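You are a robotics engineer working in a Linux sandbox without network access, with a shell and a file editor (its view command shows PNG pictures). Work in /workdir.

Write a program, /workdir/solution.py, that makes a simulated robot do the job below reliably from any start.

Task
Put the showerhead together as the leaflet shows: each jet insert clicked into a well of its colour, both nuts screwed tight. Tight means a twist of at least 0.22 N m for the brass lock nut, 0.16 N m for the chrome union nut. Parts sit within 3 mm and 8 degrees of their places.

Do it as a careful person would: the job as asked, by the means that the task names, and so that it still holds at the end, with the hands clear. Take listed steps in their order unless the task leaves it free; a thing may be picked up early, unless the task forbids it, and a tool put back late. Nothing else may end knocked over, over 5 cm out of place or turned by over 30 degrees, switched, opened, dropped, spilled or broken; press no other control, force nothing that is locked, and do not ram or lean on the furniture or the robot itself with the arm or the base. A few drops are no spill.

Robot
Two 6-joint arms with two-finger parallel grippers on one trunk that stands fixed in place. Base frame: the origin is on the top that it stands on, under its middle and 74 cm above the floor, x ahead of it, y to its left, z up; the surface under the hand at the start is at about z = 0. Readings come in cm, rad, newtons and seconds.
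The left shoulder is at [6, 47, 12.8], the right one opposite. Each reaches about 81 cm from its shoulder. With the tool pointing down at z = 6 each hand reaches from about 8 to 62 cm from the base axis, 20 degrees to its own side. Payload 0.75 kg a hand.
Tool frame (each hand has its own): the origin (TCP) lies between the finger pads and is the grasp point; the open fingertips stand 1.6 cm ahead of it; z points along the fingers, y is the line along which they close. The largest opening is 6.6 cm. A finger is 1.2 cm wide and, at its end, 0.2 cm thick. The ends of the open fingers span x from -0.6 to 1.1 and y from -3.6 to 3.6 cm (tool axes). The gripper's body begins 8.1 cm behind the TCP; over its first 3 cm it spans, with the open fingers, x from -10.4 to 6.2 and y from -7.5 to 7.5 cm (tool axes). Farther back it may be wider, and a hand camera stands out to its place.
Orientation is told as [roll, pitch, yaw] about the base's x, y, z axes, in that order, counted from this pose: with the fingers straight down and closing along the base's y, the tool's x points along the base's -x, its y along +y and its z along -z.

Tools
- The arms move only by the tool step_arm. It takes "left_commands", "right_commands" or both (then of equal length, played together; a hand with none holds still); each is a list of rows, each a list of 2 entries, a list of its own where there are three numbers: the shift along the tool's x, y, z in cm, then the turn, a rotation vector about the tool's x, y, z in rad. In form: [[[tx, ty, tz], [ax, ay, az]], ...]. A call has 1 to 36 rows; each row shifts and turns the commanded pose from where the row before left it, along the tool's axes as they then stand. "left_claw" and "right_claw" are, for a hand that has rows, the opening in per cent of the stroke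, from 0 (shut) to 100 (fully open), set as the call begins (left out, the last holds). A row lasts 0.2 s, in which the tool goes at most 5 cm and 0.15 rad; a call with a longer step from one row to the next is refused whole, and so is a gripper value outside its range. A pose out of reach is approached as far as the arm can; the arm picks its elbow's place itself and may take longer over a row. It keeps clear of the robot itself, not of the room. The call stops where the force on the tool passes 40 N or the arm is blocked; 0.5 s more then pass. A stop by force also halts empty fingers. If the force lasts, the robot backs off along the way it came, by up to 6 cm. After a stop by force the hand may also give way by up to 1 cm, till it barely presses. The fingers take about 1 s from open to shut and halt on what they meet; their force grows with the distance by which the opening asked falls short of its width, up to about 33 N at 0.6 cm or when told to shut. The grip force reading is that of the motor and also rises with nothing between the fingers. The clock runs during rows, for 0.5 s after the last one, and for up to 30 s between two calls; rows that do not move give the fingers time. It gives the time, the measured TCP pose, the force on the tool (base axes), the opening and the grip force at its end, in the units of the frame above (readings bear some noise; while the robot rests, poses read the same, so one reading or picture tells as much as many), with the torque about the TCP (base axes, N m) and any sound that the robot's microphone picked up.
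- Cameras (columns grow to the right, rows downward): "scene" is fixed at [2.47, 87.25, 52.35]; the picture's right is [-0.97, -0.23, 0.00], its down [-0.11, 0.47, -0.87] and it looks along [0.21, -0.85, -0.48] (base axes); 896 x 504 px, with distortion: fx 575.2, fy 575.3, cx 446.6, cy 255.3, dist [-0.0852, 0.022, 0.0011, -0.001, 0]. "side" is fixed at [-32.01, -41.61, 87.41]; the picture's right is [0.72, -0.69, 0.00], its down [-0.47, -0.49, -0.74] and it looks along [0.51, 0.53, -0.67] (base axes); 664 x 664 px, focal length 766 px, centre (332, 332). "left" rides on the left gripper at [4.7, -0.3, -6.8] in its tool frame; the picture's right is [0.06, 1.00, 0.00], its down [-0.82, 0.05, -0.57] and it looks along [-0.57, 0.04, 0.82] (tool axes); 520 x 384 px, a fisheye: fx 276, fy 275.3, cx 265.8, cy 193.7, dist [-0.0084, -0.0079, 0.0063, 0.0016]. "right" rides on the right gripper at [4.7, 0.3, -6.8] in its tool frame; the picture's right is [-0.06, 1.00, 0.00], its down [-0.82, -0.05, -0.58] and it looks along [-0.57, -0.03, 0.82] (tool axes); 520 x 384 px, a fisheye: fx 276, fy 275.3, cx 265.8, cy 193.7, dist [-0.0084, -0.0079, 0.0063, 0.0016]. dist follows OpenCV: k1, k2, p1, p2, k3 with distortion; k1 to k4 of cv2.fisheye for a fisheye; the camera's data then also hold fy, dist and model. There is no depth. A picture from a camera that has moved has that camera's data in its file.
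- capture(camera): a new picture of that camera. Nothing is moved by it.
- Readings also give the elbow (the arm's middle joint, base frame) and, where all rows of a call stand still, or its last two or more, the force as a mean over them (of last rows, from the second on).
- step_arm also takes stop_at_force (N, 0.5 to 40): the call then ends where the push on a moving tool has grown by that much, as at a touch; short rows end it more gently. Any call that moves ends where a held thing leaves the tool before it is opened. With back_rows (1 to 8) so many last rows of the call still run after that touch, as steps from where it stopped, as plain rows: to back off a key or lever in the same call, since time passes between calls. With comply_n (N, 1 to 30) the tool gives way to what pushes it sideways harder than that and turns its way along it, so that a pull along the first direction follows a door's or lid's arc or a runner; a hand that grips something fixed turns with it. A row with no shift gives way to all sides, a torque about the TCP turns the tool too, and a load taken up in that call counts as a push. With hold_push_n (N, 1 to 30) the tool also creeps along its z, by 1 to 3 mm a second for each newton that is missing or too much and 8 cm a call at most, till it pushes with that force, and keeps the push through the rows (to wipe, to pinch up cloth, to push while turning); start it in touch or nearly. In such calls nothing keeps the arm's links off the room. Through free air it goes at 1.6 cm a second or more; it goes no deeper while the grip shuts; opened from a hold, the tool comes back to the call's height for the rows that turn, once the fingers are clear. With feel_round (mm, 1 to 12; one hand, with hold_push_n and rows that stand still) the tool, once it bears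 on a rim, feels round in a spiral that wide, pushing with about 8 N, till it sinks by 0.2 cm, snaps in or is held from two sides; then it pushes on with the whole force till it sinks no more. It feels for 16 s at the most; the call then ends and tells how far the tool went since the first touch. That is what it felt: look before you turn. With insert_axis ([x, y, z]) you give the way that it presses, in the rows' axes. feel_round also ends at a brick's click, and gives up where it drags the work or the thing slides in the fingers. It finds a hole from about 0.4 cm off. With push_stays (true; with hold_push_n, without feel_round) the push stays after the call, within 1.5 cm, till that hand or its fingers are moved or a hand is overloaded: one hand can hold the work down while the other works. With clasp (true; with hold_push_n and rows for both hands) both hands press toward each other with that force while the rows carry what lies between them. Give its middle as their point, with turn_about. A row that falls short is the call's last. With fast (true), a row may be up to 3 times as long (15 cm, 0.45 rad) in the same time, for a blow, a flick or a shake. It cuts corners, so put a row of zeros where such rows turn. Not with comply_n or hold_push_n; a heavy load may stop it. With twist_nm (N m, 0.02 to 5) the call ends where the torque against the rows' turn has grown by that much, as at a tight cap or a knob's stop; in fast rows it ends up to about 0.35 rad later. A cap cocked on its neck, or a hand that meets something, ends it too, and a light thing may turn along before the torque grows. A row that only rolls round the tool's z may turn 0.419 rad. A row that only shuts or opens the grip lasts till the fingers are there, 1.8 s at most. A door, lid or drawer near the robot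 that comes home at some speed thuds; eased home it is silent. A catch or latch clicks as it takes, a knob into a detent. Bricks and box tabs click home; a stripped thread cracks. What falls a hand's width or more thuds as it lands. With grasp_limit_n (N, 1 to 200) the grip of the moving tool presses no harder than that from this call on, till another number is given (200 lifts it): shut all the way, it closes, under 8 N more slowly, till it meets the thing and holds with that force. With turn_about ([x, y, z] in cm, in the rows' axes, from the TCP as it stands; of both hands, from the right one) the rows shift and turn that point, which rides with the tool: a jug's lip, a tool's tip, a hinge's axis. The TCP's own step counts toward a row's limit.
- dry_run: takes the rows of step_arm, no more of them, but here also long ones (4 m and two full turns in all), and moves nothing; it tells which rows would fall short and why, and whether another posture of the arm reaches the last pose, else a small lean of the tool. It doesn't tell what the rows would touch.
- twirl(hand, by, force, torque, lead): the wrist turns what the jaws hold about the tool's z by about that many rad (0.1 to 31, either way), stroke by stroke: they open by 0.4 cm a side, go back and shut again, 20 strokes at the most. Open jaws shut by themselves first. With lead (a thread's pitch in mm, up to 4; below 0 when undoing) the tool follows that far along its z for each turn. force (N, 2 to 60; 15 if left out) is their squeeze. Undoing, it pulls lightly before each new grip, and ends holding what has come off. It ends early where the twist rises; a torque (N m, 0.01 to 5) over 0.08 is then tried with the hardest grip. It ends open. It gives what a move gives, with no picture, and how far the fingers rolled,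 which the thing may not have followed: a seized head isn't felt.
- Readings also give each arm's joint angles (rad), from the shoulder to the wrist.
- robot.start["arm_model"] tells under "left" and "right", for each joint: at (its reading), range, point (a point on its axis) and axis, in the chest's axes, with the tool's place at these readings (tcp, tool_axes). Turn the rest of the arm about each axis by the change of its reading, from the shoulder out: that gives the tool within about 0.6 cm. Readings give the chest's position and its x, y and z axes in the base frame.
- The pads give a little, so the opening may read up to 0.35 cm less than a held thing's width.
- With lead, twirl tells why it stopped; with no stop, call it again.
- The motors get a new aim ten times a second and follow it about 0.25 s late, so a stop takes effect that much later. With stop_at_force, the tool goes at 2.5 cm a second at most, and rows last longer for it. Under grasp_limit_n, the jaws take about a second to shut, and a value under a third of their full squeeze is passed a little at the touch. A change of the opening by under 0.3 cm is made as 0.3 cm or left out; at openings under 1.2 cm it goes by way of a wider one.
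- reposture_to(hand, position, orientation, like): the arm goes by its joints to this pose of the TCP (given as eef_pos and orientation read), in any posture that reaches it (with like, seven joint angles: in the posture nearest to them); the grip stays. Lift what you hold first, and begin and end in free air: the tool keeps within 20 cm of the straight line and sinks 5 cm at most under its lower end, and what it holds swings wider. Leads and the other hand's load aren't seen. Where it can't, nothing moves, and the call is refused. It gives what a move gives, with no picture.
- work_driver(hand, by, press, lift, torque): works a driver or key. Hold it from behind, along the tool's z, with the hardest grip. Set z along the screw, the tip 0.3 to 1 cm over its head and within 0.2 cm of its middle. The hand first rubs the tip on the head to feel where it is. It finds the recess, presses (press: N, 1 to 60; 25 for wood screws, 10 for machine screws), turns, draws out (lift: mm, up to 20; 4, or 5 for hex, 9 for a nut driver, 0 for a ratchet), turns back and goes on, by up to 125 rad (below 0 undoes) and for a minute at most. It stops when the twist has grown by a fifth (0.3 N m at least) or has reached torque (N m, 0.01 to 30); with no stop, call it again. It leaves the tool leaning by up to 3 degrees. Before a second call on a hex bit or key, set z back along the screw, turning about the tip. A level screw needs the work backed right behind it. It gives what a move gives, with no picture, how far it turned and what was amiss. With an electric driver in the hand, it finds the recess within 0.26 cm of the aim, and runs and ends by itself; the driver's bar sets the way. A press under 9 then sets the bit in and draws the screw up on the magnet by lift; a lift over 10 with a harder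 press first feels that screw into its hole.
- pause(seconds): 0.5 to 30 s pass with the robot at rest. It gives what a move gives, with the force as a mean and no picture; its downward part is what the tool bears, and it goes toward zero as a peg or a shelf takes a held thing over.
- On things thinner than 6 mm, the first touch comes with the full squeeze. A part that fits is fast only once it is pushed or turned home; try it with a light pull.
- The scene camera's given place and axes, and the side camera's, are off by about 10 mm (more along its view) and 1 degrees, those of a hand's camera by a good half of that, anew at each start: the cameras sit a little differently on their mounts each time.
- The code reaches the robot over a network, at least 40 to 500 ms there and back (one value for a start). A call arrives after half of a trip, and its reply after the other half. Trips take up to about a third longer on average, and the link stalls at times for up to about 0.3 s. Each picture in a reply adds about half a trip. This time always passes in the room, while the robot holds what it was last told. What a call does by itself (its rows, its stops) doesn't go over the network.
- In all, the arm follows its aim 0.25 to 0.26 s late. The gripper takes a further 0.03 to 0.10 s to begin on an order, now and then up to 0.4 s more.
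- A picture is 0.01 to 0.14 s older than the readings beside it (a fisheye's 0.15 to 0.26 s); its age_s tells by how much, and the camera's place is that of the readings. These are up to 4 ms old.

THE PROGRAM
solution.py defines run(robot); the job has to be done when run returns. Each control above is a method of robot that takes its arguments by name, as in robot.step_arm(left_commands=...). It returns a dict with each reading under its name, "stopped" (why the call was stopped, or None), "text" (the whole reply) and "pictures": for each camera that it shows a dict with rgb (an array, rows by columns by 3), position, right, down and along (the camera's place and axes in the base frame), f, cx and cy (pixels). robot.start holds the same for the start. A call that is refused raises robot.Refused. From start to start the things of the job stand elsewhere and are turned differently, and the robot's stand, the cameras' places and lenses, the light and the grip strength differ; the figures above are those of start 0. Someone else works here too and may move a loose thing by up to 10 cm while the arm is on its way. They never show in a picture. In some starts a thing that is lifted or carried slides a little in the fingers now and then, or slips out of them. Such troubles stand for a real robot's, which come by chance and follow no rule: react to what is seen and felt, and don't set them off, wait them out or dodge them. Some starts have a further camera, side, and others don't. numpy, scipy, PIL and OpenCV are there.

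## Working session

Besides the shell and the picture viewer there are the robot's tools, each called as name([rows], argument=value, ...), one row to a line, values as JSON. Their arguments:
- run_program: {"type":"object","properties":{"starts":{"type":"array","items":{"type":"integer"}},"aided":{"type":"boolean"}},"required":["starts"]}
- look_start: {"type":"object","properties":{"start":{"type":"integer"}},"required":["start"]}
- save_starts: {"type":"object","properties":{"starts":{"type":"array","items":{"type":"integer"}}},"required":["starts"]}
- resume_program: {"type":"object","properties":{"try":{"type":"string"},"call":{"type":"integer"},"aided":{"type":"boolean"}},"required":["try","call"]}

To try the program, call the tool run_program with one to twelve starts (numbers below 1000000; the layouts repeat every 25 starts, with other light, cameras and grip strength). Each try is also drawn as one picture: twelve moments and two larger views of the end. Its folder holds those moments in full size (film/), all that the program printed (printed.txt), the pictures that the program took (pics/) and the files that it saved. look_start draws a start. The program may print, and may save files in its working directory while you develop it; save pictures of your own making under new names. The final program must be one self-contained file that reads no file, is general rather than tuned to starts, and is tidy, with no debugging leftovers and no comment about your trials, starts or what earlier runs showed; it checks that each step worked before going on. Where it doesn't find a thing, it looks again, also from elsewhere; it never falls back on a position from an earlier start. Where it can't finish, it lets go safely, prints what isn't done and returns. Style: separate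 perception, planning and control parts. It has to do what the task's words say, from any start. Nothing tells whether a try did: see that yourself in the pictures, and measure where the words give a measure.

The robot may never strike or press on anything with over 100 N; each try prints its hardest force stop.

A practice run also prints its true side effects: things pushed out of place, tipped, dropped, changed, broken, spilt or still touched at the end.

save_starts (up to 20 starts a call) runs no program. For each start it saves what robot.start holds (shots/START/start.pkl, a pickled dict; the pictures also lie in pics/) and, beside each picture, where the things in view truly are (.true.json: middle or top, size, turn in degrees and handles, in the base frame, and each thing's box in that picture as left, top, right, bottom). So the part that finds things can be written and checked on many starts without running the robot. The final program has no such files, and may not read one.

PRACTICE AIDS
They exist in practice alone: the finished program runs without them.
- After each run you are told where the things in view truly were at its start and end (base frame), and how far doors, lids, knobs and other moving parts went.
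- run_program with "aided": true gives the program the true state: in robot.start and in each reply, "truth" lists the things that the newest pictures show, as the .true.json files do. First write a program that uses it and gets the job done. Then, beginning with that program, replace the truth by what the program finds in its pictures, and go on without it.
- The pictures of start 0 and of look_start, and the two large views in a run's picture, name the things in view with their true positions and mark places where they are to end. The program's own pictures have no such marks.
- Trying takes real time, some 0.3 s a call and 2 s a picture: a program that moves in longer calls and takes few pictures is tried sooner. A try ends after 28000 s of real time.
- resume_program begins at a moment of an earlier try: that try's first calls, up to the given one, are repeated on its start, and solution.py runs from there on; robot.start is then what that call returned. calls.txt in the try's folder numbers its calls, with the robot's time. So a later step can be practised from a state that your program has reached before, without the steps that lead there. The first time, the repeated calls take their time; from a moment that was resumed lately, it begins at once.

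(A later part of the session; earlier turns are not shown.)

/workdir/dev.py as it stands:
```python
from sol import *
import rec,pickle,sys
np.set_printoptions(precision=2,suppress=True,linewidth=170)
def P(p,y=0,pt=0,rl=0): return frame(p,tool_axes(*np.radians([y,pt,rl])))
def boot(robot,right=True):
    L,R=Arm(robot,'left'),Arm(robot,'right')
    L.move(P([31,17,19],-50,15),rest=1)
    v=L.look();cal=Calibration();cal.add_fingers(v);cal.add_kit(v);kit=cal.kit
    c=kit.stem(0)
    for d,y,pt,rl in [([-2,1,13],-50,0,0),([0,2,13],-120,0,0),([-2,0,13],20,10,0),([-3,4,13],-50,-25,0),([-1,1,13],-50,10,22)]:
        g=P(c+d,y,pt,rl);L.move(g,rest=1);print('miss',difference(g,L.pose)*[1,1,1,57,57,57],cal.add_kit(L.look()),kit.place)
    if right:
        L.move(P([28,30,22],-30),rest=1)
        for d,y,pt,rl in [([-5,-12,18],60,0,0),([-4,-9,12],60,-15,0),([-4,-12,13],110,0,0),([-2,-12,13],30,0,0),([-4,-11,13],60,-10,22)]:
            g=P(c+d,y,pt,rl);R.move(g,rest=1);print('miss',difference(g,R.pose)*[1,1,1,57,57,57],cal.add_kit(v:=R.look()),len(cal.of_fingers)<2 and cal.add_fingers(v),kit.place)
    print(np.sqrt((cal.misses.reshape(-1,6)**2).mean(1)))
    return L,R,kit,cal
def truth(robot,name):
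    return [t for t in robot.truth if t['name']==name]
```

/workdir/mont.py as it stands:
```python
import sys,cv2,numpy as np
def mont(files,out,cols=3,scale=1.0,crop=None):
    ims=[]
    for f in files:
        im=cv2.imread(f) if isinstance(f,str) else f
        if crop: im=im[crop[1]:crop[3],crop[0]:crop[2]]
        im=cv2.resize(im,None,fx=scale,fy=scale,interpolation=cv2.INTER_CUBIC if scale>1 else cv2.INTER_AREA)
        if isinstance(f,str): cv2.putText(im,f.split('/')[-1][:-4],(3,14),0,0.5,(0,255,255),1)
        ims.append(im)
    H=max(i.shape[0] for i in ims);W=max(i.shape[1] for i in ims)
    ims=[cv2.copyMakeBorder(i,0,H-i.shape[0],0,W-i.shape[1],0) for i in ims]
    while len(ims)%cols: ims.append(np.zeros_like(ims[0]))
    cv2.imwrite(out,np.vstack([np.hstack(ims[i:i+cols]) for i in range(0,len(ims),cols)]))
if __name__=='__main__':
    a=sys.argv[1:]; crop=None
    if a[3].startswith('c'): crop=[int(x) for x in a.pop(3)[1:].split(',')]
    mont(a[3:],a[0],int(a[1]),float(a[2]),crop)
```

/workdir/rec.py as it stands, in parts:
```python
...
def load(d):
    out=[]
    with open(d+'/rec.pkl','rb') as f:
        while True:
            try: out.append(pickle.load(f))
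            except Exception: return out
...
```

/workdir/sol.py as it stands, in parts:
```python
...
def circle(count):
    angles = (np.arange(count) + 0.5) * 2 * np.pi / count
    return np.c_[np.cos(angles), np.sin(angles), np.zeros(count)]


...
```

```bash
cd /workdir && cut -c1-150 $(ls -d runs/* | tail -1)/out.txt
```

```text
 settle [ 0.04 -0.04  0.05]
  [8] shut: tip [33.78  9.47  8.14] F [ 0.92 -1.45  0.05] T [0.08, 0.17, -0.05] open 3.64 grip 32.8 None []
   roll 1.186 [0.01, 0.01, 0.08] [ 1.58 -2.6   0.06] [-0.08 -0.12  8.18] 3.64 
   roll 2.387 [0.11, 0.07, 0.04] [ 0.46 -0.26 -0.03] [ 0.   -0.04  8.17] 3.64 
   roll 3.591 [0.03, -0.05, 0.06] [ 0.09  0.26 -0.29] [-0.    0.04  8.21] 3.64 
   roll 4.797 [0.05, -0.07, 0.04] [ 0.66 -0.61 -0.06] [ 0.05 -0.03  8.23] 3.64 
([34.2, 9.8, 8.8], 0, -32.0)
 settle [-0.08  0.01  0.06]
  [18] shut: tip [33.78  9.59  7.9 ] F [ 0.27 -1.13  3.2 ] T [-0.01, 0.07, 0.03] open 3.67 grip 32.3 None []
   roll 1.194 [0.28, 0.16, 0.05] [ 0.7  -1.17  2.04] [0.17 0.05 7.87] 3.67 
   roll 2.396 [-0.1, 0.18, 0.0] [ 0.24 -1.19  2.11] [ 0.11 -0.04  7.83] 3.67 
   roll 3.587 [-0.01, 0.13, 0.05] [-0.55 -0.31  7.13] [-0.02 -0.01  7.8 ] 3.67 
   roll 4.794 [-0.12, -0.04, 0.04] [-2.88  2.21  2.24] [-0.04  0.11  7.79] 3.67 
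([34.2, 10.0, 8.7], 0, 54.0)
 settle [-0.03 -0.01  0.05]
  [30] shut: tip [33.75  9.62  7.9 ] F [ 2.09 -2.36  0.17] T [0.08, 0.05, -0.02] open 3.71 grip 32.9 None []
   roll 1.197 [0.01, 0.08, 0.02] [ 0.78 -1.74  0.31] [-0.1   0.08  7.93] 3.71 
   roll 2.392 [0.12, 0.05, 0.04] [ 1.95 -2.41  0.11] [-0.1   0.05  7.89] 3.71 
   roll 3.594 [0.06, -0.05, 0.06] [ 0.78 -0.52 -0.11] [-0.1   0.15  7.93] 3.71 
   roll 4.793 [0.0, -0.03, 0.09] [ 0.82 -1.43 -0.16] [-0.07  0.09  7.96] 3.71 
([34.1, 10.0, 8.6], 0, 140.0)
 settle [ 0.01  0.01 -0.04]
  [44] shut: tip [33.71  9.55  7.87] F [ 1.51 -1.75 -0.1 ] T [0.06, -0.02, 0.05] open 3.67 grip 33.2 None []
   roll 1.198 [-0.13, -0.06, 0.01] [-0.37  0.28  0.08] [-0.13  0.03  7.88] 3.67 
   roll 2.395 [0.03, 0.04, 0.04] [ 0.18 -0.69 -0.17] [-0.13 -0.02  7.91] 3.67 
   roll 3.595 [0.24, 0.32, 0.03] [ 0.76 -1.13  0.45] [-0.07  0.02  7.9 ] 3.67 
   roll 4.461 [-0.02, -0.04, -0.04] [-1.2  1.6  1. ] [-0.14  0.11  7.9 ] 3.67 ['stopped in row 10 (left hand): the torque grew by the amou
 settle [-0.04  0.01 -0.09]
   slow 0.021 0.25 3.71 
   slow 0.06 0.33 3.71 
   slow 0.111 0.3 3.67 
   slow 0.178 0.22 3.67 
   slow 0.239 0.07 3.64 
   slow 0.276 0.15 3.6 
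   slow 0.309 0.35 3.6 
   slow 0.359 0.4 3.6 
([34.1, 9.9, 8.5], 0, -122.0) ([33.0, 9.9, 4.6], 0, -91.0)
   slow 0.393 0.5 3.6 
   slow 0.432 0.53 3.6 
   slow 0.472 0.64 3.6 
   slow 0.525 0.61 3.64 
   slow 0.586 0.51 3.67 
   slow 0.637 0.47 3.67 
   slow 0.702 0.36 3.71 
   slow 0.761 0.3 3.67 
([34.1, 9.9, 8.5], 0, -128.0) ([33.0, 9.9, 4.6], 0, -91.0)
   slow 0.825 0.2 3.67 
   slow 0.891 0.07 3.64 
   slow 0.93 0.18 3.6 
   slow 0.955 0.33 3.6 
   slow 0.995 0.44 3.6 
   slow 1.029 0.53 3.6 
   slow 1.084 0.53 3.64 
   slow 1.133 0.51 3.67 
([34.1, 9.9, 8.5], 0, -128.0) ([33.0, 9.9, 4.6], 0, -91.0)
   slow 1.195 0.43 3.67 
   slow 1.275 0.14 3.64 
   slow 1.321 0.19 3.6 
   slow 1.364 0.22 3.57 
   slow 1.4 0.4 3.57 
   slow 1.441 0.48 3.57 
   slow 1.488 0.46 3.57 
   slow 1.593 -0.01 3.39 
([34.3, 9.7, 8.6], 1, -129.0) ([33.2, 9.7, 4.7], 1, -92.0)
real 432 cpu 6
```

```bash
cd /workdir
python3 - <<'E'
from dev import *
from mont import mont
import json
ims=[]
st=pickle.load(open('shots/0/start.pkl','rb'));print(st['pictures'].keys())
for cam,crop,sc in(('side',(150,200,560,664),1.7),('scene',(420,0,800,504),1.56)):
    p=st['pictures'][cam];R=np.array([p['right'],p['down'],p['along']]);K=np.array([[p['f'],0,p['cx']],[0,p.get('fy',p['f']),p['cy']],[0,0,1]])
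    pr=lambda X:(cv2.projectPoints(((np.array(X,float)-p['position'])@R.T).reshape(-1,1,3),np.zeros(3),np.zeros(3),K,np.array(p.get('dist',[0]*5),float))[0][:,0]-crop[:2])*sc
    im=cv2.resize((255*(p['rgb'][crop[1]:crop[3],crop[0]:crop[2],::-1]/255)**.65).astype(np.uint8),None,fx=sc,fy=sc)
    for c,r,zs in(((0,0),5,(0,8)),((6,47),10,(0,)),((6,47),7,(8,)),((6,-47),10,(0,))):
        for z in zs:
            for q in pr(circle(40)*r+[*c,z]): cv2.circle(im,tuple(q.astype(int)),1,(0,0,255),-1)
    for z in range(0,60,5):
        q=pr([[0,0,z]])[0].astype(int);cv2.circle(im,tuple(q),2,(0,255,255),-1)
    ims.append(im)
mont(ims,'v/a.png',2)
E
```

```text
dict_keys(['scene', 'right', 'left', 'side'])
```

View /workdir/v/a.png

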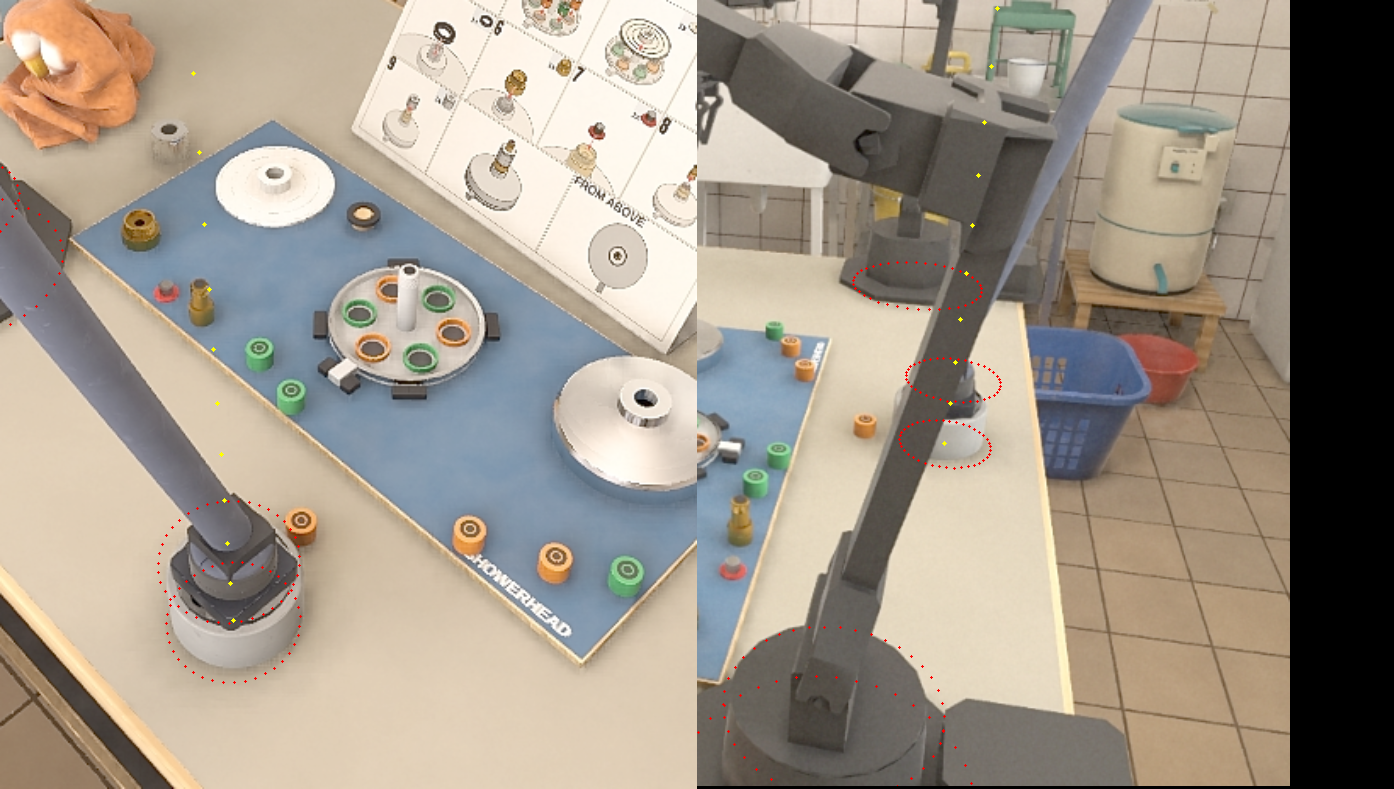

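```bash
cd /workdir && ls -la . src && cat src/00_head.py src/10_geometry.py
```

```text
.:
total 184
drwxr-xr-x  9 agent agent  4096 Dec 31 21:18 .
drwxr-xr-x 22 root  root   4096 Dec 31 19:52 ..
-rw-r--r--  1 agent agent   435 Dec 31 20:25 G.pkl
drwxr-xr-x  2 agent agent  4096 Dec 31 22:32 __pycache__
-rw-r--r--  1 agent agent   250 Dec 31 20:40 build.py
-rw-r--r--  1 agent agent  2170 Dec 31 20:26 cal0.py
-rw-r--r--  1 agent agent  1836 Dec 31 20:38 cal1.py
-rw-r--r--  1 agent agent  1169 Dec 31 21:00 dev.py
-rw-r--r--  1 agent agent  1661 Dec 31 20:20 ex.py
-rw-r--r--  1 agent agent  4999 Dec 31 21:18 ex2.py
-rw-r--r--  1 agent agent  1112 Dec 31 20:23 geo.py
-rw-r--r--  1 agent agent   915 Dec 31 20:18 mont.py
drwxr-xr-x  2 agent agent  4096 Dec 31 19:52 pics
-rw-r--r--  1 agent agent  5459 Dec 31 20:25 pnp0.py
-rw-r--r--  1 agent agent  1739 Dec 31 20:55 prof.py
-rw-r--r--  1 agent agent  2277 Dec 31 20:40 rec.py
drwxr-xr-x 18 agent agent  4096 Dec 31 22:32 runs
drwxr-xr-x 27 agent agent  4096 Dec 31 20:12 shots
-rw-r--r--  1 agent agent   514 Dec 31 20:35 show.py
-rw-r--r--  1 agent agent 43494 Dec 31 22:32 sol.py
-rw-r--r--  1 agent agent  1381 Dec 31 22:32 solution.py
drwxr-xr-x  2 agent agent  4096 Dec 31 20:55 src
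-rw-r--r--  1 agent agent  1143 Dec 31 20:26 srv0.py
-rw-r--r--  1 agent agent   873 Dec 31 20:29 srv1.py
drwxr-xr-x  3 agent agent  4096 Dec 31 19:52 start0
-rw-r--r--  1 agent agent  1561 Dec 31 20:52 t_cal.py
-rw-r--r--  1 agent agent   524 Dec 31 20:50 t_f2.py
-rw-r--r--  1 agent agent  3434 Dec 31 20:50 t_fing.py
-rw-r--r--  1 agent agent  1177 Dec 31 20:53 t_lens.py
-rw-r--r--  1 agent agent  3688 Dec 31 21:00 t_prof.py
-rw-r--r--  1 agent agent   846 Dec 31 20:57 t_srv.py
drwxr-xr-x  2 agent agent  4096 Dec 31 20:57 v

src:
total 64
drwxr-xr-x 2 agent agent  4096 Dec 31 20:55 .
drwxr-xr-x 9 agent agent  4096 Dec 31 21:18 ..
-rw-r--r-- 1 agent agent  1473 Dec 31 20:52 00_head.py
-rw-r--r-- 1 agent agent  7085 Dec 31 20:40 10_geometry.py
-rw-r--r-- 1 agent agent  9055 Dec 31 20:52 20_pictures.py
-rw-r--r-- 1 agent agent 10836 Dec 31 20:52 30_kit.py
-rw-r--r-- 1 agent agent  6276 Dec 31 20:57 40_shapes.py
-rw-r--r-- 1 agent agent  8759 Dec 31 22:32 60_arm.py
"""Puts the showerhead together as its leaflet shows. Lengths are in cm, in the robot's base frame."""

import itertools
from collections import namedtuple

import cv2
import numpy as np
from scipy.optimize import least_squares
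from scipy.spatial.transform import Rotation

# =============================================================================
# What is known beforehand: the robot's build and the kit's sizes
# =============================================================================

CAMERA_SEAT = {"left": ((4.71, -0.28, -6.82), (-28.07, -26.43, 83.63)),
               "right": ((4.71, 0.28, -6.82), (-26.86, -28.52, 90.20))}
WRIST_TO_TCP = 20.0
WRIST_REACH = 59.6
FULL_OPENING = 6.6
FINGERTIP = np.array([0.33, 0.0, 1.6])
# Cuts through a finger: z, least and most x, and how far its two faces lie outside the opening.
FINGER = np.array([[1.6, -0.16, 0.82, 0.0, 0.2], [-1.0, -1.12, 1.38, 0.25, 1.23], [-2.0, -1.47, 1.65, 0.355, 1.7],
                   [-3.9, -2.6, 2.1, 0.45, 2.6], [-4.9, -3.3, 2.9, 0.5, 2.9], [-6.0, -3.2, 2.8, 0.5, 2.9],
                   [-8.0, -2.7, 2.3, 0.5, 2.9]])

# The kit's frame has its origin on the table under the face plate's stem, x away from the plate's tab.
BOARD_MIDDLE = np.array([-1.2, 0.0])
BOARD_HALF = np.array([13.5, 31.0])
BOARD_TOP = 0.9
BOARD_MARGIN = 0.29
WELL_CIRCLE = 4.3
WELL_RADIUS = 1.54
WELL_TOP = 1.97
WELL_FLOOR = 1.4
STEM_TOP = 8.3


class Trouble(Exception):
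    """A step could not be done."""
# =============================================================================
# Geometry and kinematics
# =============================================================================

UP = np.array([0.0, 0.0, 1.0])
FINGERS_DOWN = np.diag([-1.0, 1.0, -1.0])


def unit(v):
    v = np.asarray(v, float)
    return v / (np.linalg.norm(v, axis=-1, keepdims=True) + 1e-12)


def cross(a, b):
    a, b = np.asarray(a, float), np.asarray(b, float)
    return a[..., [1, 2, 0]] * b[..., [2, 0, 1]] - a[..., [2, 0, 1]] * b[..., [1, 2, 0]]


def rotation(vector):
    return cv2.Rodrigues(np.array(vector, float))[0]


def rotation_vector(matrix):
    return Rotation.from_matrix(matrix).as_rotvec()


def angle_between(a, b):
    """In degrees."""
    return float(np.degrees(np.arctan2(np.linalg.norm(cross(a, b)), np.dot(a, b))))


def turn_onto(a, b):
    """The smallest rotation that takes direction a to direction b."""
    axis = cross(a, b)
    if np.linalg.norm(axis) < 1e-9:
        axis = cross(a, [0.8, 0.6, 0.0] if abs(a[2]) > 0.5 else UP)
    return rotation(unit(axis) * np.radians(angle_between(a, b)))


def heading(yaw):
    return np.array([np.cos(yaw), np.sin(yaw), 0.0])


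def bearing(vector):
    return float(np.arctan2(vector[1], vector[0]))


def flat_distance(a, b):
    return float(np.hypot(a[0] - b[0], a[1] - b[1]))


def frame(position=(0.0, 0.0, 0.0), axes=None):
    pose = np.eye(4)
    pose[:3, 3] = position
    if axes is not None:
        pose[:3, :3] = axes
    return pose


def inverse(pose):
    return frame(-pose[:3, :3].T @ pose[:3, 3], pose[:3, :3].T)


def apply(pose, points):
    return np.asarray(points, float) @ pose[:3, :3].T + pose[:3, 3]


def nudged(pose, step):
    """The pose shifted by step[:3] and turned about its own origin by step[3:], in outer axes."""
    return frame(pose[:3, 3] + step[:3], rotation(step[3:]) @ pose[:3, :3])


def shifted(pose, shift):
    return frame(pose[:3, 3] + shift, pose[:3, :3])


def difference(pose, reference):
    """The step that nudges reference into pose."""
    return np.r_[pose[:3, 3] - reference[:3, 3], rotation_vector(pose[:3, :3] @ reference[:3, :3].T)]


def tool_axes(yaw, pitch=0.0, roll=0.0):
    """Fingers down, camera looking along yaw; pitch leans the camera's view towards the vertical."""
    return Rotation.from_euler("ZYX", [yaw, pitch, roll]).as_matrix() @ FINGERS_DOWN


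def squared_up(matrix):
    u, _, v = np.linalg.svd(matrix)
    return u @ v


class ArmModel:
    """An arm's kinematics, with the errors that lie between its readings and where it truly is.

    The errors are six joint offsets, the sag of three joints under the arm's weight and the
    camera's seat on the hand, each in units of its expected spread.
    """

    SPREAD = np.r_[[0.03, 0.015, 0.015, 0.05, 0.03, 0.02], [0.002, 0.004, 0.005], [0.5] * 3, [0.01] * 3]

    def __init__(self, start, side):
        data = start["arm_model"][side]
        self.used = [i for i, axis in enumerate(data["axis"]) if np.any(axis)]
        chest = frame(start["chest position"], squared_up(np.array(start["chest axes"]).T))
        self.home = np.array(data["at"])[self.used]
        self.limits = np.array(data["range"])[self.used]
        self.points = apply(chest, np.array(data["point"])[self.used])
        self.axes = unit(np.array(data["axis"])[self.used] @ chest[:3, :3].T)
        self.home_tool = chest @ frame(data["tcp"], squared_up(np.array(data["tool_axes"]).T))
        self.shoulder = self.points[1]
        self.given_seat = frame(CAMERA_SEAT[side][0], rotation(np.radians(CAMERA_SEAT[side][1])))
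        self.errors = np.zeros(len(self.SPREAD))

    def chain(self, joints):
        """The tool's pose, and a point on each joint's axis and its direction."""
        turn, shift = np.eye(3), np.zeros(3)
        points, axes = np.empty((6, 3)), np.empty((6, 3))
        for i, (point, axis) in enumerate(zip(self.points, self.axes)):
            points[i], axes[i] = turn @ point + shift, turn @ axis
            turn = turn @ rotation(axis * (joints[i] - self.home[i]))
            shift = points[i] - turn @ point
        return frame(shift, turn) @ self.home_tool, points, axes

    def jacobian(self, joints, point=None):
        tool, points, axes = self.chain(joints)
        return np.hstack([cross(axes, (tool[:3, 3] if point is None else point) - points), axes]).T

    def joints_at(self, pose, seed):
        """Joint angles that give this pose in the error-free model, or None."""
        joints = np.array(seed, float)
        for _ in range(25):
            tool, points, axes = self.chain(joints)
            miss = difference(pose, tool)
            if np.abs(miss[:3]).max() < 1e-3 and np.abs(miss[3:]).max() < 1e-4:
                return joints
            jacobian = np.hstack([cross(axes, tool[:3, 3] - points), axes]).T
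            step = np.linalg.lstsq(jacobian, miss, rcond=1e-7)[0]
            joints += step * min(1.0, 0.5 / np.abs(step).max())
        return None

    def joint_errors(self, joints):
        errors = self.errors * self.SPREAD
        tool, points, axes = self.chain(joints)
        masses = np.array([points[1] + points[2], points[2] + points[4], points[4] + tool[:3, 3]]) / 2
        result = errors[:6].copy()
        for k, joint in enumerate((1, 2, 4)):
            moment = cross((masses[k:] - points[joint]).sum(0), -0.075 * UP) @ axes[joint]
            result[joint] += errors[6 + k] * moment
        return result

    def seat(self):
        return nudged(self.given_seat, (self.errors * self.SPREAD)[9:])

    def tool(self, readings):
        return self.chain(readings + self.joint_errors(readings))[0]

    def camera(self, readings):
        return self.tool(readings) @ self.seat()

    def readings_for(self, pose, seed=None):
        """The joint readings at which the tool truly has this pose, or None where it is out of reach."""
        if seed is None:
            seed = self.rough_joints(pose)
        wrist = pose[:3, 3] - WRIST_TO_TCP * pose[:3, 2]
        if np.linalg.norm(wrist - self.shoulder) > WRIST_REACH:
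            return None
        joints = self.joints_at(pose, seed)
        if joints is None:
            return None
        readings = joints - self.joint_errors(joints - self.joint_errors(joints))
        inside = (readings > self.limits[:, 0] + 0.06) & (readings < self.limits[:, 1] - 0.06)
        return readings if inside.all() and readings[4] > 0.2 else None

    def rough_joints(self, pose):
        """A posture near the pose, with the elbow up and the forearm not rolled over."""
        wrist = pose[:3, 3] - WRIST_TO_TCP * pose[:3, 2]
        swing = bearing(wrist - self.shoulder) - bearing(self.points[4] - self.shoulder)
        joints = np.array([self.home[0] + swing * self.axes[0, 2], 0.0, 1.6, 0.0, 1.5, 0.0])
        joints[0] = (joints[0] + np.pi) % (2 * np.pi) - np.pi
        tool, _, axes = self.chain(joints)
        aligned = turn_onto(pose[:3, 2], tool[:3, 2]) @ pose[:3, :3]
        joints[5] = rotation_vector(aligned @ tool[:3, :3].T) @ axes[5]
        return joints
```

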